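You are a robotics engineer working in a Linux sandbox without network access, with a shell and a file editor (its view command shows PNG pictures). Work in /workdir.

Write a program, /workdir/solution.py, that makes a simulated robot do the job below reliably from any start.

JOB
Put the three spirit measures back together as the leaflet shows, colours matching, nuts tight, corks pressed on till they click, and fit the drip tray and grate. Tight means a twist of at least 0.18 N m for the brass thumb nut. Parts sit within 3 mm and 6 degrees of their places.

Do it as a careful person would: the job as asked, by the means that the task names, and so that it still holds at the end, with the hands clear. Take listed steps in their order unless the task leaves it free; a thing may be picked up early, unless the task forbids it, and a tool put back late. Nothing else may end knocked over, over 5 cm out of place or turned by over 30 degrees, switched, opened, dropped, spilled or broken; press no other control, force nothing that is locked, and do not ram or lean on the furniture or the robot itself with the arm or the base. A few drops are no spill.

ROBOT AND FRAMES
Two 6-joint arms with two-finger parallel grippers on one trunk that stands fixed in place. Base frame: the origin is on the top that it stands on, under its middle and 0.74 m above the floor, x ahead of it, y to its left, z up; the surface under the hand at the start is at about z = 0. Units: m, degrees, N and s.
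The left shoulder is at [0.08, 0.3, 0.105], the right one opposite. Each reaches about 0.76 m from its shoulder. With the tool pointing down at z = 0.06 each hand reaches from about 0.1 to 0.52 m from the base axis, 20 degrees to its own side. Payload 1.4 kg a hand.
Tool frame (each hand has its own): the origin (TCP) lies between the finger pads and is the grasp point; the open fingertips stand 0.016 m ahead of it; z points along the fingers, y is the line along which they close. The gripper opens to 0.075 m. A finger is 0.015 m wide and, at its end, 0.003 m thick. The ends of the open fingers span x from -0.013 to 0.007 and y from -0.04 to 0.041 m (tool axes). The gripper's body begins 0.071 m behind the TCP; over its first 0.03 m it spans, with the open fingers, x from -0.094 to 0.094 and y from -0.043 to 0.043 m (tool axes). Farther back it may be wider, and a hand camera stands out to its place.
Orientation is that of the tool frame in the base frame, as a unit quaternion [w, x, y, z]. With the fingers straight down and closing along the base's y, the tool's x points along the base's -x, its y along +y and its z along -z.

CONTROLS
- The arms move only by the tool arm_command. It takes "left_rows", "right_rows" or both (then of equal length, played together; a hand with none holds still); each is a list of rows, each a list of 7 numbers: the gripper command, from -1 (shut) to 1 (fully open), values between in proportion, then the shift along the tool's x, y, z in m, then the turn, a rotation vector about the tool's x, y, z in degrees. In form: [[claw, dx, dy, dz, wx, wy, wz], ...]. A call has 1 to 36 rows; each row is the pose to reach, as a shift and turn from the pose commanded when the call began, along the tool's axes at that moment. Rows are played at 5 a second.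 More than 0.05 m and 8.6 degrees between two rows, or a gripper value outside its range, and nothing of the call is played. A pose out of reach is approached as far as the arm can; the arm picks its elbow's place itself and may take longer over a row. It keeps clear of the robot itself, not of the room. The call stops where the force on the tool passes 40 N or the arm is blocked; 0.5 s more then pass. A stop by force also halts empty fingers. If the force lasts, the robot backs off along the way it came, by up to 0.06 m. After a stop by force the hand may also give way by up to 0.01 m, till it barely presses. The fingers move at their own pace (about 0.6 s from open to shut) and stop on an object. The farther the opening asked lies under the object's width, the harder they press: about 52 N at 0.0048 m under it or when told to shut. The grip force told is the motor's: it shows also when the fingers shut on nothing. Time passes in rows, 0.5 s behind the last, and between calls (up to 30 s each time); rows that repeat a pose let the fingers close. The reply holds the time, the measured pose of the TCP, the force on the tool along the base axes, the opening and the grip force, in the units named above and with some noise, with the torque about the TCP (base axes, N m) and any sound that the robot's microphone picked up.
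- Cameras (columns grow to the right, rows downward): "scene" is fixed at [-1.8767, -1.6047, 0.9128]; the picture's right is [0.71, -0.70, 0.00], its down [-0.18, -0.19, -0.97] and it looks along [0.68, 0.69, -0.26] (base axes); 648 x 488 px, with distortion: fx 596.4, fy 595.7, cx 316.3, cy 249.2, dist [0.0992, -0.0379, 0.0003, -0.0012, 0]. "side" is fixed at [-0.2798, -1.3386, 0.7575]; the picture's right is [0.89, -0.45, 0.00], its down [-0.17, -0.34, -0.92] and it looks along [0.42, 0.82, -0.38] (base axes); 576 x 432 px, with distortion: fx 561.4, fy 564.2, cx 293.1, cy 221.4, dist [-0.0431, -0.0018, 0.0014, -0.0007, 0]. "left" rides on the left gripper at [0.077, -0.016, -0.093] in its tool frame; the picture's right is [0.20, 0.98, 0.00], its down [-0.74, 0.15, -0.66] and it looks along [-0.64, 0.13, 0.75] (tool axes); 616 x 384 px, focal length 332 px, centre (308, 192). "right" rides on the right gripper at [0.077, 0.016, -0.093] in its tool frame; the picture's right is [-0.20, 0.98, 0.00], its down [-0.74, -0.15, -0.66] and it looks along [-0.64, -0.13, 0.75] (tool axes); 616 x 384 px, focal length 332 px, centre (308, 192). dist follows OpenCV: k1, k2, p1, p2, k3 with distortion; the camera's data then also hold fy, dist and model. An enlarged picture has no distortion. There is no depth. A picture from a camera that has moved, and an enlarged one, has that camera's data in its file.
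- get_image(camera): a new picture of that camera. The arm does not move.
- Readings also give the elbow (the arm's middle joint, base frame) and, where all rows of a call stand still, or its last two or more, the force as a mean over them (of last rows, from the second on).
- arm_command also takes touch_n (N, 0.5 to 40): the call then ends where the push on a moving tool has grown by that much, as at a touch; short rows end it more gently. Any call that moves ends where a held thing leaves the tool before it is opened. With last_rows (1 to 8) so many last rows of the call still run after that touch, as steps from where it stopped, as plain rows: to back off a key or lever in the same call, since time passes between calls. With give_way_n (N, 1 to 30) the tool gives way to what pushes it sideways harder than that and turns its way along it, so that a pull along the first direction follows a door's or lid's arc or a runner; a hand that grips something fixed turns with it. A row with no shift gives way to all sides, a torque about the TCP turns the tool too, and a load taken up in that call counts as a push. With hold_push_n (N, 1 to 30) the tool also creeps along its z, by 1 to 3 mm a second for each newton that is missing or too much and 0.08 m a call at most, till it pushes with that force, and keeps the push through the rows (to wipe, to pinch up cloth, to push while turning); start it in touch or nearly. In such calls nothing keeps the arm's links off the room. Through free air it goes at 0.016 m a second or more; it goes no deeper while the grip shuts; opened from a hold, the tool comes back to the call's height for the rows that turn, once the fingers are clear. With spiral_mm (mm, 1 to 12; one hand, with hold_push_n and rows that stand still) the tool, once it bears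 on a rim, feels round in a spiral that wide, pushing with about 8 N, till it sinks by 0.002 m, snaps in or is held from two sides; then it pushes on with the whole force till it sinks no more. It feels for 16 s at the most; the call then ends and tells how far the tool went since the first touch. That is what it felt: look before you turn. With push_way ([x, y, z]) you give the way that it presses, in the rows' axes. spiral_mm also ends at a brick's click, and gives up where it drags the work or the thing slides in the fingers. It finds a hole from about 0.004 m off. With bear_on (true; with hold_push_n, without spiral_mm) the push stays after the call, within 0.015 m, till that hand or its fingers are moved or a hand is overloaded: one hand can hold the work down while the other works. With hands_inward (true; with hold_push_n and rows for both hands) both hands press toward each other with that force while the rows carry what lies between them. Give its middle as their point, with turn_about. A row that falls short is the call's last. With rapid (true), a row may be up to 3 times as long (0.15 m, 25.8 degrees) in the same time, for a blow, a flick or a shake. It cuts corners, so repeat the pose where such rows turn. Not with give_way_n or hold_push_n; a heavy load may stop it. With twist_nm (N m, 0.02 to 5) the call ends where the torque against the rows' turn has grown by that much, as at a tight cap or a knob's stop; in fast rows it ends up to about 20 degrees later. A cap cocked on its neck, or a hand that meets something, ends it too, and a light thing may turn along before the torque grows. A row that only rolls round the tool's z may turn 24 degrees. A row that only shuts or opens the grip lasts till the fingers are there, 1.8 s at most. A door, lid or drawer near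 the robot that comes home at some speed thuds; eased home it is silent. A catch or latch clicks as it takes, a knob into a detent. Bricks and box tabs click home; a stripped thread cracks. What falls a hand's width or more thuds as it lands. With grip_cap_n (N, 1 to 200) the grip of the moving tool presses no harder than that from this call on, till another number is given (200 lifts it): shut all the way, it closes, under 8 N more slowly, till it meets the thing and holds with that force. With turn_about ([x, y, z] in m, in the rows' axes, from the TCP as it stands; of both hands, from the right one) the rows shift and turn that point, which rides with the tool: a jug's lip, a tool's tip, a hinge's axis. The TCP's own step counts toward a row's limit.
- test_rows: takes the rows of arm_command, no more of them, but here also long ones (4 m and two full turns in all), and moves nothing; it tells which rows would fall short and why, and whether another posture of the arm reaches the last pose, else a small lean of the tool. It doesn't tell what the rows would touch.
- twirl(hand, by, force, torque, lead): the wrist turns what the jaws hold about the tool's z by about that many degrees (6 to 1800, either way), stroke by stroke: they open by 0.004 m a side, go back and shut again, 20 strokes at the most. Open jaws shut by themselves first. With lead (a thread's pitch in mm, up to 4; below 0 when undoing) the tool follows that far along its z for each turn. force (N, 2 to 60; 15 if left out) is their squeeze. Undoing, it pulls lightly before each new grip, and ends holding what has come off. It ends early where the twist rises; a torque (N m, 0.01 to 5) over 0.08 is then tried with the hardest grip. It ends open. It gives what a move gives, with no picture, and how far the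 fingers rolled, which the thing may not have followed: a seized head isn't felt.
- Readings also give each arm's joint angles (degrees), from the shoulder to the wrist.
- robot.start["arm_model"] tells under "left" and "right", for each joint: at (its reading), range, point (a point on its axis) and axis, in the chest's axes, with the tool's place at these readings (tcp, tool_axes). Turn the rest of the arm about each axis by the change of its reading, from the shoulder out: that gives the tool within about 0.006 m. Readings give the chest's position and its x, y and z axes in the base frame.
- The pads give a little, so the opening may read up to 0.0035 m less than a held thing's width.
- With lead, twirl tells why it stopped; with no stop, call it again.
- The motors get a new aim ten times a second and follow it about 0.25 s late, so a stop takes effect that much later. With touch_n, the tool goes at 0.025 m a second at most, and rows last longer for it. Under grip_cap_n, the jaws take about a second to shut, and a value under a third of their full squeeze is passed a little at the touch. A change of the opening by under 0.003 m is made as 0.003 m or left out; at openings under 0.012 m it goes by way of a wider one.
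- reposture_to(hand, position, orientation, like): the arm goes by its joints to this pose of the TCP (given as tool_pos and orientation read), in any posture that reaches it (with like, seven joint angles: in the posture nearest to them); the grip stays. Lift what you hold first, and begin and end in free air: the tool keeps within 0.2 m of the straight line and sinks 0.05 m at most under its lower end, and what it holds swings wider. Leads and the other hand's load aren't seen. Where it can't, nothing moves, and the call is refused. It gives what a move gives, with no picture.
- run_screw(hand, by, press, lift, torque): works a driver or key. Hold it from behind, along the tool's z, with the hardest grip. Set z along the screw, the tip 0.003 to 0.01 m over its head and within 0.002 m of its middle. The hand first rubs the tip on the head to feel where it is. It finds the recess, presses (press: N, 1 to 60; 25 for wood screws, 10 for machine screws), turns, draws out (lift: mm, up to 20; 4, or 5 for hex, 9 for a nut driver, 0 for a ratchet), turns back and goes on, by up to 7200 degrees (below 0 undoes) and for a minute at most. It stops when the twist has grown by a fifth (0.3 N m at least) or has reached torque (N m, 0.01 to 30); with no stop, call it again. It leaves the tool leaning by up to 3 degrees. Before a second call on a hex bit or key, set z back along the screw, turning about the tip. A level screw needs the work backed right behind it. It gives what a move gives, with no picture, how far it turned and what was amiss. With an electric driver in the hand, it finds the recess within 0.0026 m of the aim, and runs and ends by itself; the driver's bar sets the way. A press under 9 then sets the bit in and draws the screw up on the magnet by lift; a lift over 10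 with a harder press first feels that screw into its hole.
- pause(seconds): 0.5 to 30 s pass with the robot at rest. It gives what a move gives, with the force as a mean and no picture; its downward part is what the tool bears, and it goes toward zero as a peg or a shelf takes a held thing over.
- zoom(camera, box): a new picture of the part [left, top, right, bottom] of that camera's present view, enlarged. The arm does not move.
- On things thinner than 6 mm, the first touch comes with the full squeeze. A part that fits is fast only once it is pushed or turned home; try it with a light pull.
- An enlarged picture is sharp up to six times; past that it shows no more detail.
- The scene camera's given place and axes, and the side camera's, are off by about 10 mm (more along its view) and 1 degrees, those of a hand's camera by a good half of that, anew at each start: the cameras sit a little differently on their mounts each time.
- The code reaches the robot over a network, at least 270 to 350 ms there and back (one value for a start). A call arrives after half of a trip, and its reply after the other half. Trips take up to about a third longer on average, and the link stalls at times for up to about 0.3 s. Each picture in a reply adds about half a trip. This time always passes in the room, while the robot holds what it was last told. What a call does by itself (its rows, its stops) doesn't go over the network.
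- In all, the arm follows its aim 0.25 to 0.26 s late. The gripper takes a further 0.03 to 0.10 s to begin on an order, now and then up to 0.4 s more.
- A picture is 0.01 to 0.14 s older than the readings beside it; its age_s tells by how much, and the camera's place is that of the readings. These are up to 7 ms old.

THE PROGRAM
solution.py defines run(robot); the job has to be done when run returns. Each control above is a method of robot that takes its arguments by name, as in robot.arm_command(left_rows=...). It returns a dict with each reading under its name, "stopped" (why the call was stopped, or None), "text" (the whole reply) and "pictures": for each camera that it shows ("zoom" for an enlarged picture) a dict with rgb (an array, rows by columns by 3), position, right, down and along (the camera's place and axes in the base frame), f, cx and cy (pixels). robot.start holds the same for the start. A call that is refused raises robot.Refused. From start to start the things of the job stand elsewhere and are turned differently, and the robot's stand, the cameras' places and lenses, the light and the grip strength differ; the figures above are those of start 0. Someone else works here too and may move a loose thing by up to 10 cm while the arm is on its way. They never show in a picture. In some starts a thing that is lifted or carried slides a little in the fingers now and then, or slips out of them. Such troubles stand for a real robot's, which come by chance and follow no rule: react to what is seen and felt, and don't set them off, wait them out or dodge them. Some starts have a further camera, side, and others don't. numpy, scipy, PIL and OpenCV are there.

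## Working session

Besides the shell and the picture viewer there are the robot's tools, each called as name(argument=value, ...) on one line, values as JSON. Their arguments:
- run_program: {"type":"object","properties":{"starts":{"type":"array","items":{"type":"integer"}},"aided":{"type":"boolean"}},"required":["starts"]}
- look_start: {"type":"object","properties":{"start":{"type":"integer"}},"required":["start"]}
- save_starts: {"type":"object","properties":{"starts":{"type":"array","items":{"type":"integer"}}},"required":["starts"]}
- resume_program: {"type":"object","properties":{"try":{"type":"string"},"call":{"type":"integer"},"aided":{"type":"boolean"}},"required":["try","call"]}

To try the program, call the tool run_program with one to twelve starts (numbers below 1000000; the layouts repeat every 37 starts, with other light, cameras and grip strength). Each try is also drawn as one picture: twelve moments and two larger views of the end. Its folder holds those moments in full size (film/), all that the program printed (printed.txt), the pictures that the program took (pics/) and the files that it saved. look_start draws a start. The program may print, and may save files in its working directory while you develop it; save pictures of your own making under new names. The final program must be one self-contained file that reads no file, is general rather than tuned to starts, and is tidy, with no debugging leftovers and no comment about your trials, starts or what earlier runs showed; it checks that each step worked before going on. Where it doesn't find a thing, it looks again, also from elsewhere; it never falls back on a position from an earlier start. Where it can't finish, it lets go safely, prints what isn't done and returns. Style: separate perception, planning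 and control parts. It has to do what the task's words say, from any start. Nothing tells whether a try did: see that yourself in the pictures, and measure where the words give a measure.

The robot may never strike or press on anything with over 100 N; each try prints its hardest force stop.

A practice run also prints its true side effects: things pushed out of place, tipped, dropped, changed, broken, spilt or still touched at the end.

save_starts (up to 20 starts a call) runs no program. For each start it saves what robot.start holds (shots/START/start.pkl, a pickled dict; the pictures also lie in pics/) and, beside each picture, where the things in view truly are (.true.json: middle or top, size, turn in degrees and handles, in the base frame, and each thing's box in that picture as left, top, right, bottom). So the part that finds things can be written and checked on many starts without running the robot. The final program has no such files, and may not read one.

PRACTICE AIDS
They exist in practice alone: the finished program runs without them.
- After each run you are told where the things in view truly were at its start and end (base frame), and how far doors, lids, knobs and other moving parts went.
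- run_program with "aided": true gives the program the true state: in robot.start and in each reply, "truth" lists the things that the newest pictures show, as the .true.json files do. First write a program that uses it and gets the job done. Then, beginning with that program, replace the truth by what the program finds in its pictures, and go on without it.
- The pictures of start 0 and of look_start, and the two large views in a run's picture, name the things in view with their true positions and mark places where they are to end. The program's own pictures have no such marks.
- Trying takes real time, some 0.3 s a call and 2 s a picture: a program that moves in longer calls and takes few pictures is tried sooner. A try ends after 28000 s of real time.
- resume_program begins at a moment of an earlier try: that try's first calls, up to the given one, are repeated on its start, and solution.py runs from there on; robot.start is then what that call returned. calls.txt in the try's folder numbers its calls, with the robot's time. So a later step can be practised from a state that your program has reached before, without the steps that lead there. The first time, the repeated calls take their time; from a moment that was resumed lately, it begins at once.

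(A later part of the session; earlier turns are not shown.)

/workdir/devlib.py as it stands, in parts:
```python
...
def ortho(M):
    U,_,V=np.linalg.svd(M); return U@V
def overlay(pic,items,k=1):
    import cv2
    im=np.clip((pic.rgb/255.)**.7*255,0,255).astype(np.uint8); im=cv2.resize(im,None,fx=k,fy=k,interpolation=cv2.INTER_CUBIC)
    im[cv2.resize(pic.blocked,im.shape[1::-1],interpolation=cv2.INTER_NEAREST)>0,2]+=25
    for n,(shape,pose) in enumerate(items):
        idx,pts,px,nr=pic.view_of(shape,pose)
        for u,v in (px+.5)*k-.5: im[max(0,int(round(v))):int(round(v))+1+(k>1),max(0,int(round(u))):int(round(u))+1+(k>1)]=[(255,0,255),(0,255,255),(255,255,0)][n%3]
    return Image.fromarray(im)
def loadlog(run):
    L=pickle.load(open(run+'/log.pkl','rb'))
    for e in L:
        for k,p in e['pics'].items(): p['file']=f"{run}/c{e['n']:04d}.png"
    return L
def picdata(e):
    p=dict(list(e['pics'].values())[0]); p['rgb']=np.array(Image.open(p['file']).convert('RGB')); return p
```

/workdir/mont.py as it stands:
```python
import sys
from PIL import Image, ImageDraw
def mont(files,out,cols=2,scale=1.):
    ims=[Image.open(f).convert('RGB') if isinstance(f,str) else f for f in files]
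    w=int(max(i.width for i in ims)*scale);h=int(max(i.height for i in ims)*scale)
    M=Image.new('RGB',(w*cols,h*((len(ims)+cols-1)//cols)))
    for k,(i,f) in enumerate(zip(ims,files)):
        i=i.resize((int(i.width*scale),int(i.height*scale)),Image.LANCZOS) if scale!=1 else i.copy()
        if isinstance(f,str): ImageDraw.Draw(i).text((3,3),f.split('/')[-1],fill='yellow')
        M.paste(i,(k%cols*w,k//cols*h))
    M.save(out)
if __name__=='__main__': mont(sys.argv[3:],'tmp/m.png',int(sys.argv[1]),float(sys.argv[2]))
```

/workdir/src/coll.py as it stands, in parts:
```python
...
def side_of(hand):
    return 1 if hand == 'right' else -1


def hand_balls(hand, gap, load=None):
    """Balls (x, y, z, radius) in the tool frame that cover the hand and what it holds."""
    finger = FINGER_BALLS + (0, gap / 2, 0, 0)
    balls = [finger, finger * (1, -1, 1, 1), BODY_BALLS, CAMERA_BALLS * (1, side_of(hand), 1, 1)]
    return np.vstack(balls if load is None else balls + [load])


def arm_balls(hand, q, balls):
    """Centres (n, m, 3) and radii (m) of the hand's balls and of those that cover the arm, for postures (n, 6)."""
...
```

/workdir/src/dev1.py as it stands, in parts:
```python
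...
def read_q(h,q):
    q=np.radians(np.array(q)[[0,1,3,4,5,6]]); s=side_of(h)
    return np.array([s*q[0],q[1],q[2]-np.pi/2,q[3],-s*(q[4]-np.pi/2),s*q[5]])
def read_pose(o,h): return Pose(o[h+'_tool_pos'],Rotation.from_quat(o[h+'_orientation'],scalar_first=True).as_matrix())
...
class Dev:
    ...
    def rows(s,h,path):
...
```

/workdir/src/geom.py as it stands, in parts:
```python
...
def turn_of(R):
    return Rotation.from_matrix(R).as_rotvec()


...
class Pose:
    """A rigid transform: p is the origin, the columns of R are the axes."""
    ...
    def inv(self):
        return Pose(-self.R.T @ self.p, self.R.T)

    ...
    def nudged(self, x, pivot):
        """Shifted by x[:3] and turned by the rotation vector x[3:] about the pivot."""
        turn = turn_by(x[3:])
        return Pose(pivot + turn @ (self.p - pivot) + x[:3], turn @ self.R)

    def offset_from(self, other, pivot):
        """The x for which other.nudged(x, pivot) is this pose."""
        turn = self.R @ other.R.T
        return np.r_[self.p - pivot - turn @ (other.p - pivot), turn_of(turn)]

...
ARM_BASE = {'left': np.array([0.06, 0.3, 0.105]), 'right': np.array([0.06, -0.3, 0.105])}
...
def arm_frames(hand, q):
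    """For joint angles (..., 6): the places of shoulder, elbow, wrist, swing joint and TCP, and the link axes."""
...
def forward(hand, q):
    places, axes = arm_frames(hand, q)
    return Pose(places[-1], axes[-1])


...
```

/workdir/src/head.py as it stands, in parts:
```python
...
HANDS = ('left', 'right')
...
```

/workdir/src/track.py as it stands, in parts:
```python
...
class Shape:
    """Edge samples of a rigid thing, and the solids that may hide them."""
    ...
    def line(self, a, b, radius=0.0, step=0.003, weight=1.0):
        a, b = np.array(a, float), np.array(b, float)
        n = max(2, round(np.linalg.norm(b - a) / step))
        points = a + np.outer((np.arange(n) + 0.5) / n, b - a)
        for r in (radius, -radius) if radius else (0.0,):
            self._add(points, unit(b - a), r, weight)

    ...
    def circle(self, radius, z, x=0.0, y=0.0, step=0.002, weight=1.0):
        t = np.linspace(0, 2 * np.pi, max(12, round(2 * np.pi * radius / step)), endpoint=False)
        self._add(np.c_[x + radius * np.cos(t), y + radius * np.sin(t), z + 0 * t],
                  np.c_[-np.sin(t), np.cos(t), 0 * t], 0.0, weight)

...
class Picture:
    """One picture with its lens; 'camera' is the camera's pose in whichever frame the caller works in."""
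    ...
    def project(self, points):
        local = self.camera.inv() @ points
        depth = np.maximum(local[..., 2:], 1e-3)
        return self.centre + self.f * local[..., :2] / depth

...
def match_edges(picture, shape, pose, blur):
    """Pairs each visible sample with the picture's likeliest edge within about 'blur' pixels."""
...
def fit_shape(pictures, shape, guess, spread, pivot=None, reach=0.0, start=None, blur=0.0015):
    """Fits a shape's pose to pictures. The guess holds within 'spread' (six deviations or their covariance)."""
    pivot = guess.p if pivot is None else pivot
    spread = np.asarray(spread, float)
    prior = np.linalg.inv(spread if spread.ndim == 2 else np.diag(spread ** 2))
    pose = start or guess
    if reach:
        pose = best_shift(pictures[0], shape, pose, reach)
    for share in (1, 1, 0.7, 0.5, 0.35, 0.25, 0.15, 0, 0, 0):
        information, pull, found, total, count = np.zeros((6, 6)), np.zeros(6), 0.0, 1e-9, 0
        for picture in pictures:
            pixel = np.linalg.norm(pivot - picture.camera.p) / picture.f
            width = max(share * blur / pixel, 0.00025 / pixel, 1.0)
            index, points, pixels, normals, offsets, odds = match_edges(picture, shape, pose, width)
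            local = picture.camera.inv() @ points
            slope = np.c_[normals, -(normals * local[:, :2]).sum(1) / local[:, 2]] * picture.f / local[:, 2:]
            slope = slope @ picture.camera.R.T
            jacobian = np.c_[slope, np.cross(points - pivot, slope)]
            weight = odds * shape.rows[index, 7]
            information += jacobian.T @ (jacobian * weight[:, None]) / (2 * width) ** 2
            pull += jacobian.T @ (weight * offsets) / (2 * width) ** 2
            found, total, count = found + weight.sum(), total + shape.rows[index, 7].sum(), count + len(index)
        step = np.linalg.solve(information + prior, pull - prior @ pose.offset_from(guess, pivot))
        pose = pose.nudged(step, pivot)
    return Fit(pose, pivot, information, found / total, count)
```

```bash
cd /workdir && cat > tmp/a.py <<'E'
import sys;sys.path.insert(0,'.')
for f in 'head geom coll track dev1'.split(): exec(open(f'src/{f}.py').read())
from devlib import *
for r in ('008_start0','009_start37'):
  L=loadlog('runs/'+r);h='right';new=False;k=0
  for e in L:
        if e['name']=='arm_command': last=e['out'];new=True
        elif e['args']['camera']==h and new and k<14:
            new=False;k+=1
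            d=list(e['pics'].values())[0];C=Pose(d['position'],ortho(np.array([d['right'],d['down'],d['along']]).T))
            F=forward(h,read_q(h,last['right_joint angles']));T=read_pose(last,h)
            print(e['n'],'cam-in-tool',((T.inv()@C).p*1000).round(1),'cam-in-FK',((F.inv()@C).p*1000).round(1),'tool-FK',((T.p-F.p)*1000).round(1),np.degrees(turn_of(T.R@F.R.T)).round(2),last['chest position'])
E
python3 tmp/a.py
```

```text
3 cam-in-tool [ 77.5  14.5 -92.8] cam-in-FK [ 77.6  14.3 -93.1] tool-FK [-0.2 -0.3  0.2] [-0.04  0.01 -0.05] [0.0001, -0.0001, 0.1051]
9 cam-in-tool [ 76.3  15.1 -94.2] cam-in-FK [ 76.1  15.2 -94.3] tool-FK [ 0.2 -0.1  0.1] [ 0.01  0.03 -0.08] [0.0001, -0.0001, 0.1051]
15 cam-in-tool [ 76.6  14.7 -94.1] cam-in-FK [ 76.5  14.8 -94. ] tool-FK [ 0.   0.3 -0.1] [0.01 0.08 0.05] [0.0001, -0.0001, 0.1051]
21 cam-in-tool [ 75.9  16.3 -93.5] cam-in-FK [ 75.9  16.3 -93.7] tool-FK [-0.1 -0.1  0.3] [ 0.02 -0.07 -0.08] [0.0001, -0.0001, 0.1051]
27 cam-in-tool [ 78.2  18.2 -93.9] cam-in-FK [ 77.9  18.4 -94. ] tool-FK [-0.   0.  -0.1] [ 0.09 -0.04  0.04] [0.0001, -0.0001, 0.1051]
33 cam-in-tool [ 77.4  17.2 -94.1] cam-in-FK [ 77.2  17.3 -93.6] tool-FK [-0.2  0.4 -0.3] [0.06 0.18 0.06] [0.0001, -0.0001, 0.1051]
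39 cam-in-tool [ 76.4  16.  -94.1] cam-in-FK [ 76.6  16.2 -94.2] tool-FK [0.  0.3 0.2] [ 0.08  0.06 -0.01] [0.0001, -0.0001, 0.1051]
45 cam-in-tool [ 76.5  16.5 -93.3] cam-in-FK [ 76.6  16.3 -93.2] tool-FK [-0.1 -0.  -0.1] [-0.04  0.02  0.08] [0.0001, -0.0001, 0.1051]
51 cam-in-tool [ 76.4  15.6 -93.5] cam-in-FK [ 76.4  15.3 -93.6] tool-FK [-0.2  0.  -0.2] [ 0.11  0.05 -0.01] [0.0001, -0.0001, 0.1051]
55 cam-in-tool [ 76.6  15.8 -94.7] cam-in-FK [ 76.6  15.9 -94.7] tool-FK [0.  0.1 0. ] [ 0.02 -0.02 -0.01] [0.0001, -0.0001, 0.1051]
59 cam-in-tool [ 77.   14.4 -93.4] cam-in-FK [ 76.8  14.7 -93.6] tool-FK [-0.   0.2  0.1] [0.05 0.11 0.05] [0.0001, -0.0001, 0.1051]
62 cam-in-tool [ 76.6  15.7 -93. ] cam-in-FK [ 76.6  15.9 -92.8] tool-FK [ 0.2 -0.1 -0.1] [-0.1  -0.02 -0.06] [0.0001, -0.0001, 0.1051]
65 cam-in-tool [ 76.1  15.5 -94.3] cam-in-FK [ 76.3  15.8 -94.1] tool-FK [-0.   0.4 -0. ] [ 0.    0.13 -0.03] [0.0001, -0.0001, 0.1051]
68 cam-in-tool [ 76.8  15.  -93.3] cam-in-FK [ 76.5  15.2 -93.2] tool-FK [ 0.2 -0.1  0. ] [ 0.02  0.05 -0.09] [0.0001, -0.0001, 0.1051]
7 cam-in-tool [ 78.2  17.3 -92.5] cam-in-FK [ 78.1  17.4 -92.4] tool-FK [ 0.1  0.  -0.1] [ 0.03  0.02 -0.07] [-0.0, 0.0, 0.105]
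13 cam-in-tool [ 78.3  17.2 -92.8] cam-in-FK [ 78.4  17.1 -92.4] tool-FK [ 0.   0.2 -0.3] [-0.02  0.02  0.03] [-0.0, 0.0, 0.105]
19 cam-in-tool [ 78.2  17.1 -92.8] cam-in-FK [ 78.2  17.1 -92.5] tool-FK [ 0.  -0.  -0.2] [-0.11  0.04  0.  ] [-0.0, 0.0, 0.105]
24 cam-in-tool [ 78.1  17.1 -92.9] cam-in-FK [ 78.5  16.9 -92.4] tool-FK [ 0.   0.4 -0.1] [-0.11  0.04  0.1 ] [-0.0, 0.0, 0.105]
27 cam-in-tool [ 78.1  17.  -92.8] cam-in-FK [ 78.4  17.1 -92.3] tool-FK [ 0.1  0.3 -0.1] [-0.08  0.1   0.03] [-0.0, 0.0, 0.105]
29 cam-in-tool [ 75.8  16.  -92.9] cam-in-FK [ 75.7  15.9 -93.1] tool-FK [ 0.2 -0.1  0.5] [-0.02 -0.15 -0.01] [-0.0, 0.0, 0.105]
36 cam-in-tool [ 76.   16.4 -92.7] cam-in-FK [ 76.2  16.1 -92.5] tool-FK [ 0.  -0.3 -0.4] [ 0.05  0.06 -0.01] [-0.0, 0.0, 0.105]
49 cam-in-tool [ 76.2  15.7 -92.7] cam-in-FK [ 76.2  16.1 -92.9] tool-FK [-0.1  0.2  0.4] [-0.06 -0.1  -0.07] [-0.0, 0.0, 0.105]
56 cam-in-tool [ 76.1  16.  -92.8] cam-in-FK [ 76.   16.3 -92.9] tool-FK [-0.2  0.4 -0.1] [0.03 0.1  0.06] [-0.0, 0.0, 0.105]
63 cam-in-tool [ 75.9  16.3 -92.5] cam-in-FK [ 76.   15.9 -92.7] tool-FK [ 0.  -0.2  0.3] [ 0.07 -0.12  0.08] [-0.0, 0.0, 0.105]
76 cam-in-tool [ 76.1  16.3 -92.5] cam-in-FK [ 76.1  16.  -93.1] tool-FK [-0.2 -0.3  0.5] [0.01 0.03 0.02] [-0.0, 0.0, 0.105]
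83 cam-in-tool [ 75.9  16.2 -92.9] cam-in-FK [ 75.9  16.2 -92.7] tool-FK [ 0.1  0.  -0.1] [ 0.06 -0.06 -0.  ] [-0.0, 0.0, 0.105]
90 cam-in-tool [ 76.   15.8 -93.2] cam-in-FK [ 76.1  16.2 -93.4] tool-FK [-0.2  0.4  0.4] [ 0.06 -0.13  0.02] [-0.0, 0.0, 0.105]
103 cam-in-tool [ 75.8  16.1 -92.8] cam-in-FK [ 75.8  16.1 -92.7] tool-FK [0.1 0.  0.1] [ 0.02 -0.12 -0.02] [-0.0, 0.0, 0.105]
```

```bash
cd /workdir && cat > tmp/a.py <<'E'
import sys;sys.path.insert(0,'.')
for f in 'head geom coll track dev1'.split(): exec(open(f'src/{f}.py').read())
from devlib import *
for r in ('008_start0','008_start37'):
  L=loadlog('runs/'+r);h='right';new=False;k=0;A=[];b=[];Rs=[]
  for e in L:
        if e['name']=='arm_command': last=e['out'];new=True
        elif e['args']['camera']==h and new:
            new=False;k+=1
            d=list(e['pics'].values())[0];C=Pose(d['position'],ortho(np.array([d['right'],d['down'],d['along']]).T))
            T=read_pose(last,h);A.append(np.c_[T.R,np.eye(3)]);b.append(C.p-T.p);Rs.append(T.R.T@C.R)
  A=np.vstack(A);b=np.concatenate(b);x=np.linalg.lstsq(A,b,rcond=None)[0];print(x*1000,(A@x-b).reshape(-1,3)[:20].T.round(4)*1000);print(ortho(np.mean(Rs,0)),np.std(Rs,0).max())
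E
python3 tmp/a.py
```

```text
[ 77.6408  16.2555 -93.5979   0.5263  -1.241   -0.3702] [[-0.5 -0.3 -0.5 -0.6 -1.   0.   0.4 -0.2 -0.2 -0.1  0.1  0.2  0.5  0.1 -0.4 -0.  -0.3 -0.1 -0.1 -0.5]
 [ 0.4  0.4  0.2 -0.1  0.2 -0.3  0.1 -0.3 -0.   0.2  0.4 -0.1  0.6  0.3 -0.7  0.2 -0.4 -0.6 -0.4  0.1]
 [-0.3 -0.8  0.4 -1.  -0.4 -0.2 -0.1 -0.1 -0.  -0.3  0.6  0.3  0.1 -0.2  0.2 -0.1  0.   0.  -0.1  0.1]]
[[-0.2028 -0.7388 -0.6427]
 [ 0.9792 -0.1531 -0.133 ]
 [-0.0001 -0.6563  0.7545]] 0.004522453039992209
[ 77.5128  15.9552 -93.563    1.5194   0.5693  -0.2318] [[-0.  -0.4  0.   0.2  0.   0.1 -0.   0.1 -0.1 -0.3 -0.2 -0.4  0.1  0.3 -0.1 -0.  -0.1 -0.   0.1  0.1]
 [ 0.2  0.1 -0.2 -0.2  0.  -0.  -0.3  0.  -0.1  0.1 -0.   0.1  0.6 -0.2 -0.   0.5 -0.2 -0.3  0.3  0.2]
 [ 0.3  0.1 -0.5  0.1 -0.  -0.3 -0.1 -0.2 -0.2 -0.1 -0.1  0.5  0.   0.1 -0.2 -0.1  0.   0.1 -0.2  0.2]]
[[-0.2017 -0.7389 -0.6429]
 [ 0.9795 -0.1522 -0.1323]
 [-0.0001 -0.6564  0.7544]] 0.0018152515710846044
```

```bash
cd /workdir && cat > tmp/fing.py <<'E'
import sys;sys.path.insert(0,'.')
for f in 'head geom coll track dev1'.split(): exec(open(f'src/{f}.py').read())
from devlib import *
from scipy.optimize import least_squares
def mount(h):
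    s=side_of(h); return Pose([.0775,.016*s,-.0935],ortho(np.array([[-0.2022*s,-0.7389,-0.6428],[0.9793,-0.1526*s,-0.1327*s],[0,-0.6563,0.7545]])))
if __name__=='__main__':
  L={e['n']:e for e in loadlog('runs/009_start0')}
  gap={7:.075,8:.075,9:.075,19:.026,20:.026,21:.026,24:.0099}
  obs=dict(A=[(8,1,359,136),(9,-1,382,143),(20,1,367,137),(21,-1,376,138),(24,1,436,126),(24,-1,311,149)],B=[(8,1,358,240),(9,-1,425,240),(21,-1,404,228)],
 C=[(7,-1,166,345),(7,1,516,311),(19,-1,257,337)],E=[(8,1,401,131),(9,-1,351,146),(20,1,404,133),(21,-1,345,142)],F=[(8,1,585,337),(20,1,520,348),(24,1,575,355),(7,1,462,193),(19,1,385,216)],G=[(7,-1,110,338),(19,-1,196,336),(19,1,510,342)],D=[(7,-1,252,378),(7,1,467,384),(19,-1,312,372)])
  pics={n:Picture(picdata(L[n]),mount('right')) for n in gap}
  def res(x):
    out=list(x[:3]/.01)+list(x[3:6]/.01)+[(x[8]-.016)/.0001]
    for i,(k,o) in enumerate(obs.items()):
        X=x[6+3*i:][:3]
        for n,s,u,v in o:
            pic=pics[n];pic.camera=mount('right').nudged(x[:6],mount('right').p); out+=list((pic.project(np.array([X[0],s*(X[1]+gap[n]/2),X[2]]))-(u,v))*(1 if k in'AB' else .2))
    return out
  r=least_squares(res,np.zeros(27),x_scale=.001);print(r.x[:3]*1000,np.degrees(r.x[3:6]));print(r.x[6:].reshape(-1,3).round(4)*1000);print(np.round(r.fun,1))
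E
python3 tmp/fing.py
```

```text
[-0.     -5.4719  1.8277] [-0.4556  0.0081  0.1296]
[[  0.3   0.1  16. ]
 [ -9.6   0.   15.6]
 [  0.1   5.2 -52.9]
 [  0.1   3.   16.3]
 [  0.5   7.5 -11.3]
 [-15.5  32.5 -46.4]
 [-63.9   4.1 -41.3]]
[-0.  -0.5  0.2 -0.8  0.   0.2 -0.   0.2 -1.8  0.8  0.5 -0.4  0.1 -0.6  0.6 -0.   1.  -0.2 -0.3  0.4  0.1 -0.9 -5.8  1.2  5.4  0.   0.4 -0.1 -0.3 -0.   0.  -0.8 -0.6
  0.1  0.7 -0.1 -0.4 -0.7  0.6  0.2  1.8  0.6  1.  -0.7 -2.  -0.3 -1.1 -0.4 -3.3  1.2  3.7 -1.4  2.6 -1.3 -5.3  0.1  1.7 -0.6 -3.2 -0.2  1.9]
```

```bash
cd /workdir && cat > tmp/fing2.py <<'E'
exec(open('tmp/fing.py').read().split("if __name__")[0])
P0=np.array([[.3,0,16],[-9.6,0,15.6],[-26,0.5,-3],[.1,3.2,15.6],[.5,7.3,-10],[-4,14,-21],[0,1.8,16.7]])/1000   # A B D E F G cap
def fingers(P,gap,h):
    s=Shape()
    for k in(1,-1):
        Q=(P+[0,gap/2,0])*[1,k,1]
        inner=k*(.016*side_of(h))<gap/2-.006
        for i,j,n in ((0,6,2),(3,4,14),(4,5,6))+(((0,1,8),(1,2,14)) if inner else ()):
            s.line(Q[i],Q[j],step=np.linalg.norm(Q[i]-Q[j])/n)
    return s
G=[]
for r in('009_start0','009_start37','009_start74'):
    L=loadlog('runs/'+r)
    for h in HANDS:
        ps=[]
        for e in L:
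            if e['name']=='arm_command': gap=e['out'][h+'_finger_gap']
            elif e['tag']=='tips' and e['args']['camera']==h: p=Picture(picdata(e),mount(h));p.gap=gap;ps.append(p)
        G.append([h,ps,None])
for s in range(20):
    st=pickle.load(open(f'shots/{s}/start.pkl','rb'))
    for h in HANDS: p=Picture(st['pictures'][h],mount(h));p.gap=.075;G.append([h,[p],None])
for g in G:
    h,ps,_=g;sh=fingers(P0,.075,h);ps=[p for p in ps if p.gap>.07];sp=[.005]*3+[.006]*3
    f=fit_shape(ps[:1],sh,Pose(),sp,pivot=mount(h).p,reach=.012,blur=.002);f=fit_shape(ps,sh,Pose(),sp,pivot=mount(h).p,start=f.pose,blur=.0006);g[2]=f.pose;print(round(f.support,2),end=' ')
P=P0.copy()
for it in range(3):
    M=[]
    for gi,(h,ps,pose) in enumerate(G[:6]):
        for pic in ps:
            w=max(1,[.0005,.0003,.0002][it]*pic.f/.13)
            idx,pts,px,nr,off,odds=match_edges(pic,fingers(P,pic.gap,h),pose,w);M.append((gi,pic,idx,px+nr*off[:,None],nr,np.sqrt(odds)))
    def res(x):
        Q=x[:21].reshape(-1,3);out=[(Q-P0).ravel()/.001,[(Q[0,2]-.016)/1e-5,(Q[0,0]-.0003)/1e-5]];S={}
        for gi,pic,idx,t,nr,w in M:
            h=G[gi][0];k=(h,pic.gap)
            if k not in S: S[k]=fingers(Q,pic.gap,h).rows[:,:3]
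            pose=G[gi][2].nudged(x[21+6*gi:][:6],mount(h).p)
            out.append(((pic.project(pose@S[k][idx])-t)*nr).sum(1)*w)
        for gi in range(6): out.append(G[gi][2].nudged(x[21+6*gi:][:6],mount(G[gi][0]).p).offset_from(Pose(),mount(G[gi][0]).p)/([.005]*3+[.006]*3))
        return np.concatenate(out)
    r=least_squares(res,np.r_[P.ravel(),np.zeros(36)],x_scale=.001,loss='soft_l1',max_nfev=5);P=r.x[:21].reshape(-1,3)
    for gi in range(6): G[gi][2]=G[gi][2].nudged(r.x[21+6*gi:][:6],mount(G[gi][0]).p)
    print(np.sqrt(np.mean(r.fun**2)))
print(P.round(5)*1000)
X=[]
for gi,g in enumerate(G):
    h,ps,pose=g;ps=[p for p in ps if p.gap>.07]
    if gi<6: print(h,(pose.p*1000).round(1),np.degrees(turn_of(pose.R)).round(2),end=' -> ')
    f=fit_shape(ps[:1],fingers(P,.075,h),Pose(),sp,pivot=mount(h).p,start=pose,blur=.0006)
    if gi<6: print((f.pose.p*1000).round(1),np.degrees(turn_of(f.pose.R)).round(2),round(f.support,2))
    else: X.append(np.r_[f.pose.p*1000,np.degrees(turn_of(f.pose.R)),f.support])
X=np.array(X);print(X.round(1)[:,[0,1,2,6]].T);print(X.mean(0),X.std(0),np.median(X,0))
mont([overlay(G[i][1][j],[(fingers(P,G[i][1][j].gap,G[i][0]),G[i][2])],1) for i,j in((0,1),(0,2),(1,1),(3,4),(2,0),(8,0))],'tmp/m.png',3)
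E
python3 tmp/fing2.py
```

```text
<string>:218: RuntimeWarning: divide by zero encountered in scalar divide
Traceback (most recent call last):
  File "/workdir/tmp/fing2.py", line 25, in <module>
    f=fit_shape(ps[:1],sh,Pose(),sp,pivot=mount(h).p,reach=.012,blur=.002);f=fit_shape(ps,sh,Pose(),sp,pivot=mount(h).p,start=f.pose,blur=.0006);g[2]=f.pose;print(round(f.support,2),end=' ')
  File "<string>", line 219, in fit_shape
  File "<string>", line 189, in match_edges
OverflowError: cannot convert float infinity to integer
```

```bash
cd /workdir && python3 - <<'E'
s=open('src/track.py').read()
s=s.replace("pixel = np.linalg.norm(pivot - picture.camera.p) / picture.f","pixel = np.linalg.norm(pose @ shape.rows[:, :3].mean(0) - picture.camera.p) / picture.f")
open('src/track.py','w').write(s)
E
python3 tmp/fing2.py
```

```text
0.82 0.79 0.78 0.75 0.8 0.78 0.81 0.73 0.48 0.76 0.76 0.54 0.66 0.68 0.52 0.77 0.78 0.73 0.68 0.72 0.37 0.71 0.78 0.47 0.51 0.73 0.72 0.49 0.35 0.48 0.74 0.72 0.74 0.67 0.75 0.54 0.53 0.39 0.48 0.77 0.44 0.78 0.72 0.73 0.79 0.38 1.5746227672011903
1.0984752943456455
0.8879104379895313
[[ -0.06   0.04  16.08]
 [-10.68   0.07  16.18]
 [-26.99   0.09  -2.14]
 [  0.31   3.1   15.59]
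 [  0.46   7.71 -11.29]
 [ -1.01  13.07 -22.65]
 [  1.27   2.34  15.61]]
left [-2.   4.1 -0.2] [-0.06 -0.02  0.18] -> [-1.9  4.  -0.6] [-0.1  -0.09  0.07] 0.95
right [ 0.4  4.9 -2. ] [ 0.42 -0.15 -0.01] -> [ 0.6  4.7 -2.9] [ 0.21 -0.15 -0.16] 0.87
left [ 4.5 -0.1 -2.2] [ 0.49 -0.08 -0.16] -> [ 4.5 -0.2 -2.6] [ 0.21 -0.05 -0.15] 0.91
right [ 5.7 -0.8  7.4] [ 0.15  0.11 -0.12] -> [ 5.8 -0.8  6.7] [ 0.14  0.   -0.11] 0.91
left [-2.8  8.6  2.7] [-0.31 -0.21  0.15] -> [-2.7  8.5  1.9] [-0.27 -0.13  0.08] 0.86
right [-1.1 -2.4  5.9] [-0.01 -0.14  0.09] -> [-0.9 -2.4  5.1] [ 0.08 -0.09 -0.02] 0.9
[[-2.   0.5  1.9  9.   9.5 -1.8  7.   6.1  4.5  1.5  3.6  2.1  4.7 -0.3  3.8  4.1  7.4 -1.3  7.6  6.6 -0.4 -2.5  5.1 -0.5  5.1 -1.  -4.5  9.1 -2.8  3.   9.9  8.5  3.4
   3.   8.1  5.5  4.7  0.   8.6 -4. ]
 [ 4.   4.8 -0.8 -1.7  4.2  0.7  4.8  2.1 -1.7 -1.2  4.5 -0.4  2.5 -5.5  1.9  7.9 -5.   0.9 -2.8  3.3 -4.3 -1.7 -0.7  2.6 -4.3 -1.4 -0.1  1.8  2.   3.  -1.5  0.9  0.9
   2.6 -6.7 -6.2 -4.4  3.6  3.   7.5]
 [-0.5 -2.6  4.   0.   2.1 -3.2 -1.  -1.7 -2.2  3.4  1.3 -1.7  0.1  2.1 -1.3 -0.3  0.6  1.5 -0.   3.6  3.1 -0.4 -0.5 -1.  -3.7  2.5  0.7 -0.7 -2.   1.1  1.2  3.2  3.5
   3.5  7.8 -7.5  2.8  3.7  6.4 -1.9]
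 [ 0.9  0.8  0.5  0.8  0.9  0.6  0.8  0.8  0.5  0.9  0.9  0.8  0.8  0.8  0.3  0.8  0.9  0.6  0.6  0.8  0.8  0.6  0.3  0.5  0.9  0.9  0.9  0.8  0.9  0.6  0.6  0.5  0.5
   0.9  0.5  0.9  0.8  0.8  0.9  0.3]]
[ 3.3246  0.4718  0.6491  0.043  -0.036  -0.0452  0.7191] [4.0502 3.564  2.8399 0.1241 0.0595 0.1043 0.1848] [ 3.7206  0.8931  0.3572  0.0541 -0.0306 -0.0471  0.8067]
```

View /workdir/tmp/m.png

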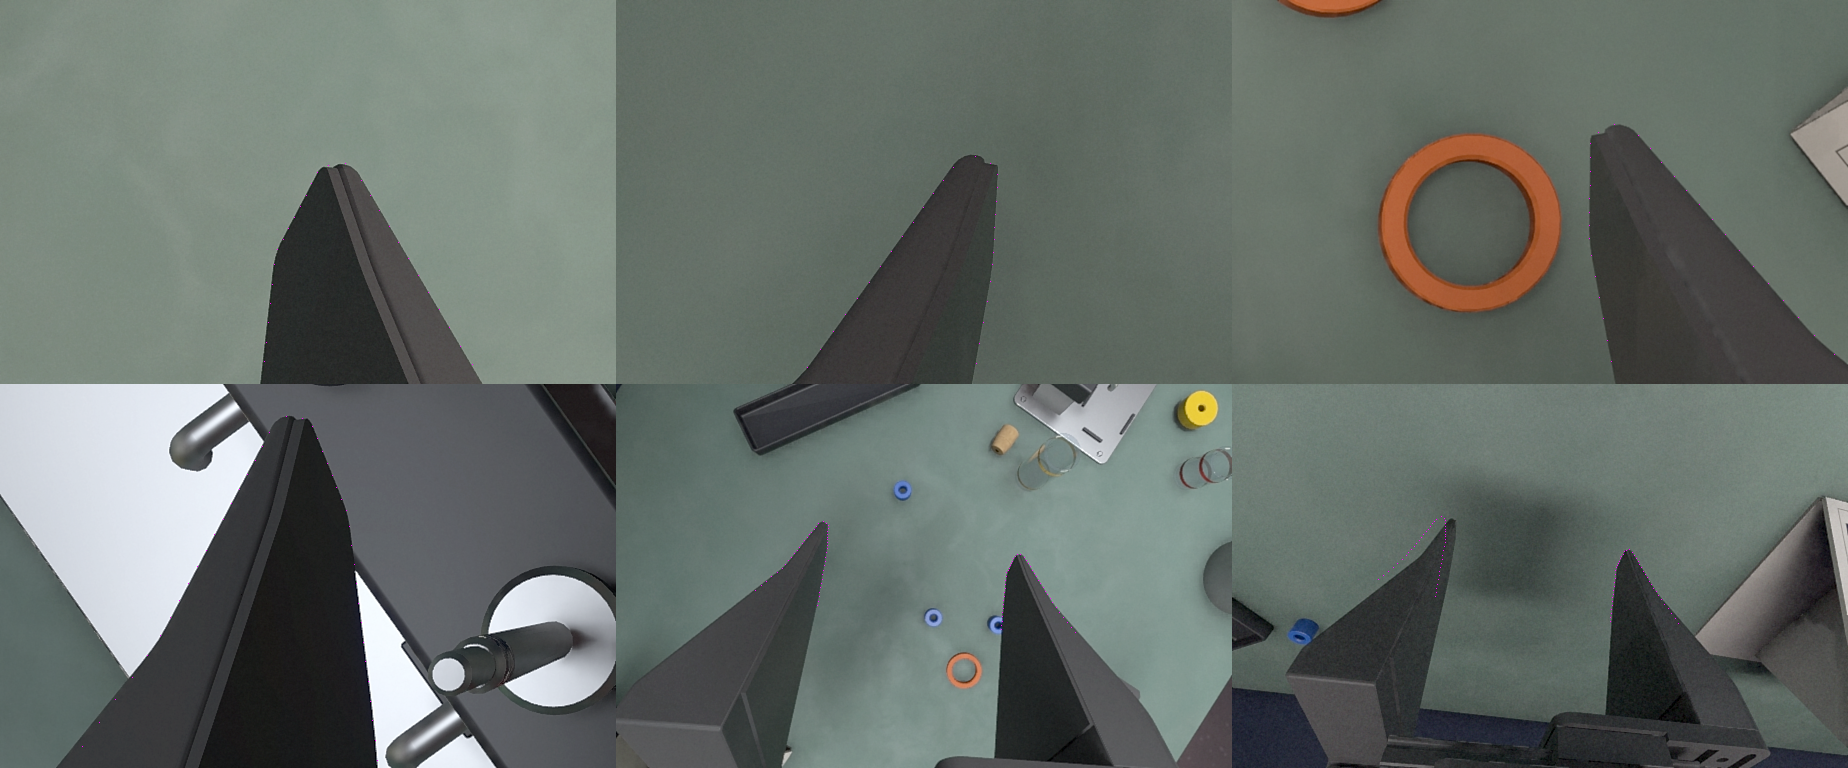

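```bash
cd /workdir
cat > tmp/a.py <<'E'
import sys;sys.path.insert(0,'.')
for f in 'head geom coll track dev1'.split(): exec(open(f'src/{f}.py').read())
from devlib import *
h='right'
def own(q):
    b=hand_balls(h,.075);c,r=arm_balls(h,q[None],b);c=c[0];n=len(b);(sh,el,*_),_=arm_frames(h,q)
    out=[]
    for a,e in((sh,el),(ARM_BASE[h]*[1,1,0],ARM_BASE[h]),(sh,sh+[0,0,1e-4])):
        t=np.clip((c[:n]-a)@(e-a)/((e-a)@(e-a)),0,1);d=np.linalg.norm(c[:n]-a-t[:,None]*(e-a),axis=1)-r[:n];out+=[round(d.min()*1000),int(d.argmin())]
    return out,n
for r in ('008_start0','008_start37'):
  for e in loadlog('runs/'+r):
    if e['name']=='arm_command':
        q=read_q(h,e['out']['right_joint angles']);o=own(q)
        k=[v for k,v in e['out'].items() if 'out of reach' in k]
        if min(o[0][::2])<110 or (k and 'body' in k[0]): print(e['n'],np.degrees(q).round(),o,k)
E
python3 tmp/a.py
```

```text
14 [-19. -11.  29.  78.  59. -19.] ([71, 49, 131, 49, 122, 49], 50) []
26 [-39.  -1.  52.  84.  84.  61.] ([106, 29, 123, 29, 109, 29], 50) []
50 [-12. -29.  54.  48.  28.  28.] ([98, 49, 111, 49, 102, 49], 50) []
54 [-27.  19.  24.  80.  40.   0.] ([90, 49, 175, 49, 159, 49], 50) []
67 [-33. -28.  54.  31.  25.  -1.] ([68, 49, 86, 49, 68, 49], 50) []
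76 [ -22.  -12.   45.   83.   28. -102.] ([52, 8, 71, 8, 52, 8], 50) []
79 [   2.  -16.   44.   82.   19. -110.] ([58, 7, 78, 7, 58, 7], 50) []
82 [ -2. -25.  45.  82.  16. -95.] ([46, 6, 66, 6, 46, 6], 50) ["row 4 (row 4: the arm would meet the robot's body; short by 0.012 m and 9.0 degrees)"]
85 [ 72. -14.  46.  75. -17. -20.] ([35, 49, 71, 0, 54, 8], 50) ["row 7 (row 7: the arm would meet the robot's body; short by 0.015 m and 5.0 degrees)"]
88 [ 38.  20.  26.  88.  -9. -28.] ([75, 49, 103, 0, 88, 0], 50) ['row 7 (row 7: joint 4 at its end (1 is at the shoulder); short by 0.009 m and 7.0 degrees)']
91 [ 54.   5.  41.  83.  -9. -40.] ([48, 4, 56, 0, 48, 4], 50) ["row 4 (row 4: the arm would meet the robot's body; short by 0.005 m and 4.0 degrees)"]
94 [ 59.  33.  25.  88. -11.   1.] ([53, 49, 106, 0, 105, 0], 50) []
97 [ 59.  33.  25.  88. -11.   1.] ([53, 49, 106, 0, 106, 0], 50) ['row 1 (row 1: joint 4 at its end (1 is at the shoulder); short by 0.008 m and 7.0 degrees)']
124 [ 92.  30.   4.  35. -41. -21.] ([233, 49, 290, 49, 271, 49], 50) ["row 1 (row 1: the arm would meet the robot's body; short by 0.008 m and 5.0 degrees)"]
136 [110.  11. -24.  64.  -0. -99.] ([245, 44, 401, 14, 384, 14], 50) ["row 4 (row 4: the arm would meet the robot's body; short by 0.008 m and 2.0 degrees)"]
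139 [108.  -1.  -2.  44.   4. -74.] ([266, 44, 379, 11, 361, 11], 50) ["row 4 (row 4: the arm would meet the robot's body; short by 0.004 m and 3.0 degrees)"]
142 [108.  -1.  -2.  44.   3. -72.] ([266, 44, 379, 11, 361, 11], 50) ["row 1 (row 1: the arm would meet the robot's body; short by 0.008 m and 6.0 degrees)"]
14 [-20. -11.  29.  77.  59. -20.] ([71, 49, 130, 49, 121, 49], 50) []
26 [-39.  -1.  51.  84.  84.  61.] ([107, 29, 124, 29, 110, 29], 50) []
50 [-12. -29.  54.  48.  28.  28.] ([97, 49, 109, 49, 100, 49], 50) []
54 [-27.  18.  25.  79.  41.  -0.] ([88, 49, 171, 49, 156, 49], 50) []
67 [-33. -29.  54.  31.  25.  -1.] ([67, 49, 85, 49, 67, 49], 50) []
76 [ -22.  -12.   45.   83.   28. -102.] ([53, 8, 72, 8, 53, 8], 50) []
79 [   2.  -16.   44.   82.   19. -110.] ([59, 7, 78, 7, 59, 7], 50) []
82 [ -2. -25.  45.  82.  16. -96.] ([46, 6, 66, 6, 46, 6], 50) ["row 3 (row 3: the arm would meet the robot's body; short by 0.004 m and 3.0 degrees)"]
85 [ 71. -14.  47.  75. -17. -20.] ([37, 49, 72, 0, 54, 8], 50) ["row 7 (row 7: the arm would meet the robot's body; short by 0.015 m and 5.0 degrees)"]
88 [ 40.  20.  26.  88.  -8. -28.] ([74, 49, 103, 0, 88, 0], 50) ['row 7 (row 7: joint 4 at its end (1 is at the shoulder); short by 0.008 m and 7.0 degrees)']
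91 [ 55.   5.  41.  83.  -9. -40.] ([48, 1, 57, 0, 48, 1], 50) ["row 4 (row 4: the arm would meet the robot's body; short by 0.006 m and 4.0 degrees)"]
94 [ 60.  33.  24.  88. -11.   1.] ([54, 49, 108, 0, 108, 0], 50) []
97 [ 60.  33.  24.  88. -11.   1.] ([54, 49, 108, 0, 108, 0], 50) ['row 1 (row 1: joint 4 at its end (1 is at the shoulder); short by 0.008 m and 7.0 degrees)']
136 [104.  18.   0.  28. -53. -95.] ([264, 49, 410, 11, 392, 11], 50) ["row 6 (row 6: the arm would meet the robot's body; short by 0.015 m and 4.0 degrees)"]
139 [104.  18.   0.  27. -52. -95.] ([265, 49, 410, 11, 392, 11], 50) ["row 1 (row 1: the arm would meet the robot's body; short by 0.01 m and 7.0 degrees)"]
142 [104.  18.   0.  27. -52. -95.] ([265, 49, 410, 11, 392, 11], 50) ["row 1 (row 1: the arm would meet the robot's body; short by 0.01 m and 7.0 degrees)"]
```

```bash
cd /workdir && cat > tmp/a.py <<'E'
import sys;sys.path.insert(0,'.')
for f in 'head geom coll track dev1'.split(): exec(open(f'src/{f}.py').read())
from devlib import *
h='right'
for r in ('008_start0','008_start37'):
  for e in loadlog('runs/'+r):
    if e['name']=='arm_command':
        q=read_q(h,e['out']['right_joint angles']);c,rr=arm_balls(h,q[None],hand_balls(h,.075));c=c[0]
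        d=np.hypot(c[:,0],c[:,1])-rr;i=d.argmin()
        cl,rl=arm_balls('left',read_q('left',e['out']['left_joint angles'])[None],hand_balls('left',.075));dd=(np.linalg.norm(c[:,None]-cl[0],axis=2)-rr[:,None]-rl).min()
        k=[v for k,v in e['out'].items() if 'out of reach' in k]
        if d[i]<.1 or dd<.06: print(e['n'],round(d[i]*1000),i,c[i].round(3),'other',round(dd*1000),k)
E
python3 tmp/a.py
```

```text
103 77 56 [ 0.111 -0.024  0.284] other 133 []
106 90 54 [ 0.125 -0.016  0.299] other 92 ['row 8 (row 8: joint 4 at its end (1 is at the shoulder); short by 0.004 m and 5.0 degrees)']
109 52 56 [0.088 0.003 0.257] other 156 []
112 99 59 [ 0.124 -0.058  0.161] other 226 ['row 8 (row 8: joint 6 at its end (1 is at the shoulder); short by 0.013 m and 2.0 degrees)']
115 67 55 [ 0.103 -0.005  0.286] other 123 []
118 32 55 [0.067 0.011 0.33 ] other 6 ['row 10 (row 10: the arm would meet the other arm; short by 0.02 m and 6.0 degrees)']
121 15 56 [ 0.051 -0.001  0.303] other 70 []
124 15 56 [0.05  0.003 0.304] other 66 ["row 1 (row 1: the arm would meet the robot's body; short by 0.008 m and 5.0 degrees)"]
127 -9 56 [-0.019 -0.02   0.42 ] other 104 ['row 6 (row 6: joint 4 at its end (1 is at the shoulder); short by 0.007 m and 1.0 degrees)']
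130 -7 56 [-0.022 -0.019  0.419] other 105 ['row 1 (row 1: joint 4 at its end (1 is at the shoulder); short by 0.016 m and 6.0 degrees)']
133 -8 57 [-0.022 -0.017  0.423] other 89 ['row 11 (row 11: joint 6 at its end (1 is at the shoulder); short by 0.002 m and 4.0 degrees)']
136 9 58 [-0.039 -0.022  0.478] other 140 ["row 4 (row 4: the arm would meet the robot's body; short by 0.008 m and 2.0 degrees)"]
139 2 59 [-0.03  -0.027  0.415] other 161 ["row 4 (row 4: the arm would meet the robot's body; short by 0.004 m and 3.0 degrees)"]
142 3 59 [-0.031 -0.028  0.416] other 162 ["row 1 (row 1: the arm would meet the robot's body; short by 0.008 m and 6.0 degrees)"]
118 64 56 [0.1   0.008 0.402] other 42 ['row 10 (row 10: the arm would meet the other arm; short by 0.023 m and 6.0 degrees)']
121 53 57 [ 0.089 -0.005  0.356] other 90 []
124 44 55 [ 0.078 -0.019  0.367] other 14 ['row 3 (row 3: the arm would meet the other arm; short by 0.004 m and 2.0 degrees)']
127 43 55 [ 0.077 -0.019  0.367] other 14 ['row 1 (row 1: the arm would meet the other arm; short by 0.042 m and 7.0 degrees)']
130 43 55 [ 0.077 -0.018  0.367] other 14 ['row 1 (row 1: the arm would meet the other arm; short by 0.019 m and 8.0 degrees)']
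133 33 56 [ 0.067 -0.015  0.351] other 59 ['row 15 (row 15: joint 6 at its end (1 is at the shoulder); short by 0.004 m and 9.0 degrees)']
136 -20 57 [-0.015 -0.006  0.354] other 40 ["row 6 (row 6: the arm would meet the robot's body; short by 0.015 m and 4.0 degrees)"]
139 -20 57 [-0.015 -0.007  0.355] other 41 ["row 1 (row 1: the arm would meet the robot's body; short by 0.01 m and 7.0 degrees)"]
142 -20 57 [-0.015 -0.007  0.355] other 41 ["row 1 (row 1: the arm would meet the robot's body; short by 0.01 m and 7.0 degrees)"]
```

```bash
cd /workdir && cat > tmp/truth.py <<'E'
import json,glob,pickle,numpy as np
def truth(s):
    T={}
    for f in glob.glob(f'/workdir/shots/{s}/pics/*.true.json'):
        for t in json.load(open(f))['things']: T[(t['name'],tuple(t['centre']))]=t
    return list(T.values())
E
python3 - <<'E'
import sys;sys.path.insert(0,'/workdir/tmp')
from truth import *
for s in range(20):
    T=truth(s);print(s,len(T),[(t['name'].split()[-1],t['centre'][:2]) for t in T if t['centre'][0]<.1 or min(np.hypot(t['centre'][0]-.06,abs(t['centre'][1])-.3),9)<.13 or np.hypot(t['centre'][0]-.06,abs(t['centre'][1])-.3)>.53])
E
python3 mont.py 2 1.3 shots/3/pics/000_scene.png shots/5/pics/000_scene.png
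```

```text
0 16 [('head', [0.166, -0.251]), ('tray', [0.569, 0.113]), ('nut', [0.159, -0.384])]
1 16 [('ring', [0.09, -0.104]), ('float', [0.622, 0.109]), ('tray', [0.559, -0.008])]
2 16 [('tray', [0.611, 0.056])]
3 16 [('float', [-0.057, -0.042]), ('float', [-0.136, -0.032]), ('cork', [0.563, -0.528])]
4 16 [('tray', [0.591, 0.224])]
5 16 [('tube', [0.618, 0.185]), ('tray', [0.619, 0.447]), ('cork', [0.077, 0.092])]
6 16 []
7 16 [('head', [0.069, -0.156]), ('float', [-0.027, 0.322]), ('ring', [0.121, 0.209]), ('cork', [0.082, 0.017])]
8 16 [('ring', [0.075, -0.142]), ('ring', [0.54, -0.011])]
9 16 [('tube', [0.158, 0.317])]
10 16 []
11 16 [('float', [0.063, -0.06]), ('ring', [0.094, 0.168])]
12 16 []
13 16 []
14 16 [('float', [0.157, 0.262]), ('tube', [0.152, 0.376]), ('nut', [0.069, -0.142]), ('cork', [0.534, -0.001])]
15 16 [('tray', [0.6, 0.009])]
16 16 [('tube', [0.595, 0.242]), ('ring', [0.173, 0.241])]
17 16 [('float', [0.059, 0.113])]
18 16 [('tube', [0.53, -0.055]), ('head', [0.08, -0.458]), ('tray', [0.589, 0.164])]
19 16 [('float', [0.166, 0.319]), ('tube', [0.15, 0.247]), ('ring', [0.092, 0.07]), ('tube', [0.517, 0.0])]
```

View /workdir/tmp/m.png

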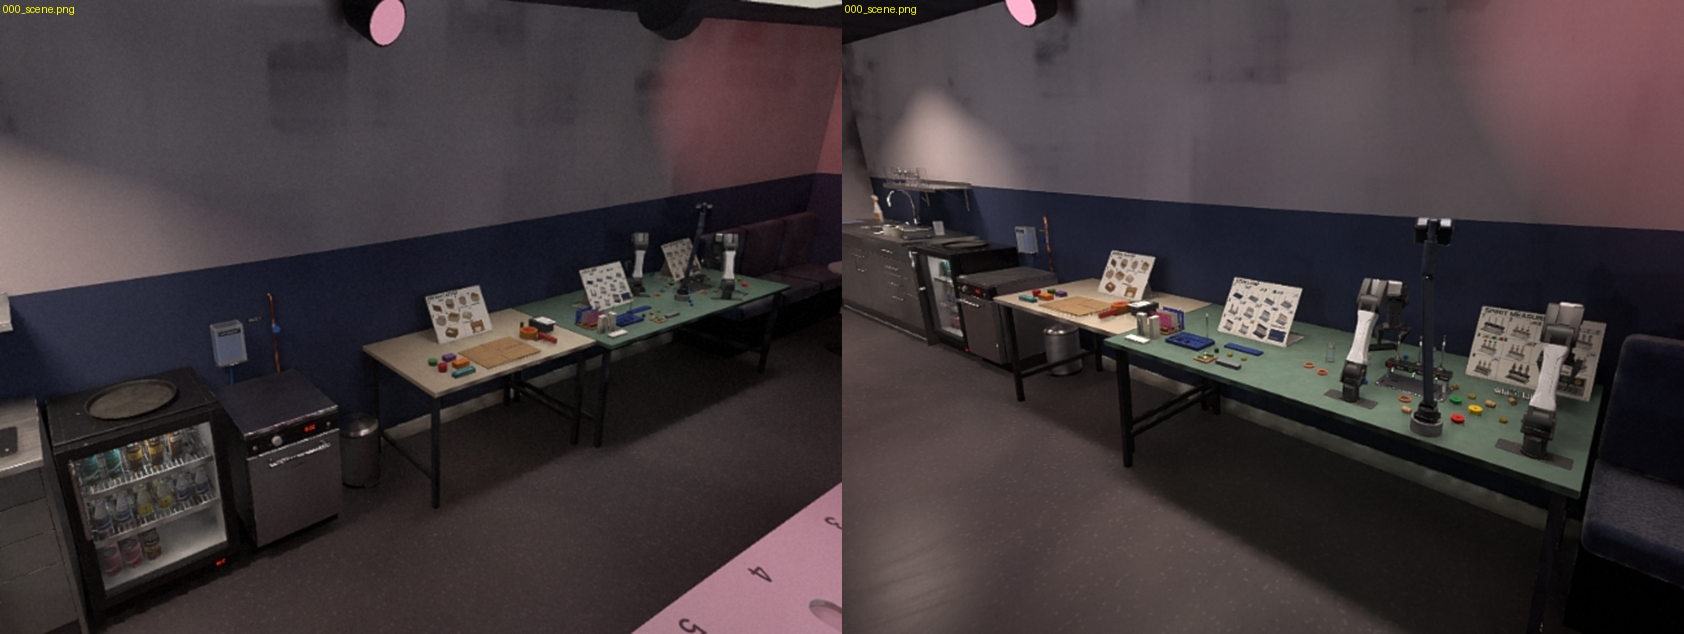

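```bash
cd /workdir && cat > tmp/a.py <<'E'
import sys;sys.path.insert(0,'.')
for f in 'head geom coll track dev1'.split(): exec(open(f'src/{f}.py').read())
from devlib import *
ims=[]
for s in range(20):
    st=pickle.load(open(f'shots/{s}/start.pkl','rb'))
    if 'side' in st['pictures']:
        d=st['pictures']['side'];print(s,np.round(d['position'],2),end=' ')
for s in (0,3,7,16):
    st=pickle.load(open(f'shots/{s}/start.pkl','rb'));d=st['pictures'].get('side',st['pictures']['scene'])
    R=ortho(np.array([d['right'],d['down'],d['along']]));K=np.array([[d['f'],0,d['cx']],[0,d.get('fy',d['f']),d['cy']],[0,0,1]])
    pr=lambda P:cv2.projectPoints(np.array(P,float).reshape(-1,3),cv2.Rodrigues(R)[0],-R@d['position'],K,np.array(d.get('dist',[0.]*5)))[0].reshape(-1,2)
    k=2;im=cv2.resize(((d['rgb']/255.)**.55*255).astype(np.uint8),None,fx=k,fy=k,interpolation=cv2.INTER_CUBIC)
    for x in(0,-.1,-.2):
        for z in np.arange(0,.91,.1): cv2.circle(im,tuple((pr([x,0,z])[0]*k).astype(int).tolist()),2,(255,255,0) if x==0 else (0,255,255),-1)
    c=pr([0,0,.3])[0]*k;x0=int(np.clip(c[0]-300,0,im.shape[1]-600));y0=int(np.clip(c[1]-420,0,im.shape[0]-760));ims.append(Image.fromarray(im[y0:y0+760,x0:x0+600]))
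mont(ims,'tmp/m.png',4,.8)
E
python3 tmp/a.py
```

```text
0 [-0.28 -1.34  0.76] 1 [-2.04 -1.48  1.12] 2 [-1.05 -1.52  0.77] 3 [ 0.36 -1.95  1.1 ] 4 [-0.67 -1.14  1.53] 5 [ 0.03 -0.43  1.57] 6 [-0.61 -0.71  1.07] 7 [-2.25 -1.08  1.14] 8 [-1.83 -1.    1.2 ] 9 [-1.09 -0.35  0.83] 10 [-0.8  -2.59  1.34] 11 [-0.58 -0.79  1.05] 12 [-0.46 -0.8   0.89] 13 [-1.38 -0.62  0.67] 14 [-1.32 -0.16  1.23] 15 [-0.69 -0.44  1.58] 16 [-0.46 -0.95  0.98] 17 [-0.01 -2.1   1.04] 18 [-1.79 -1.03  1.02] 19 [-2.55 -1.65  1.38] 
```

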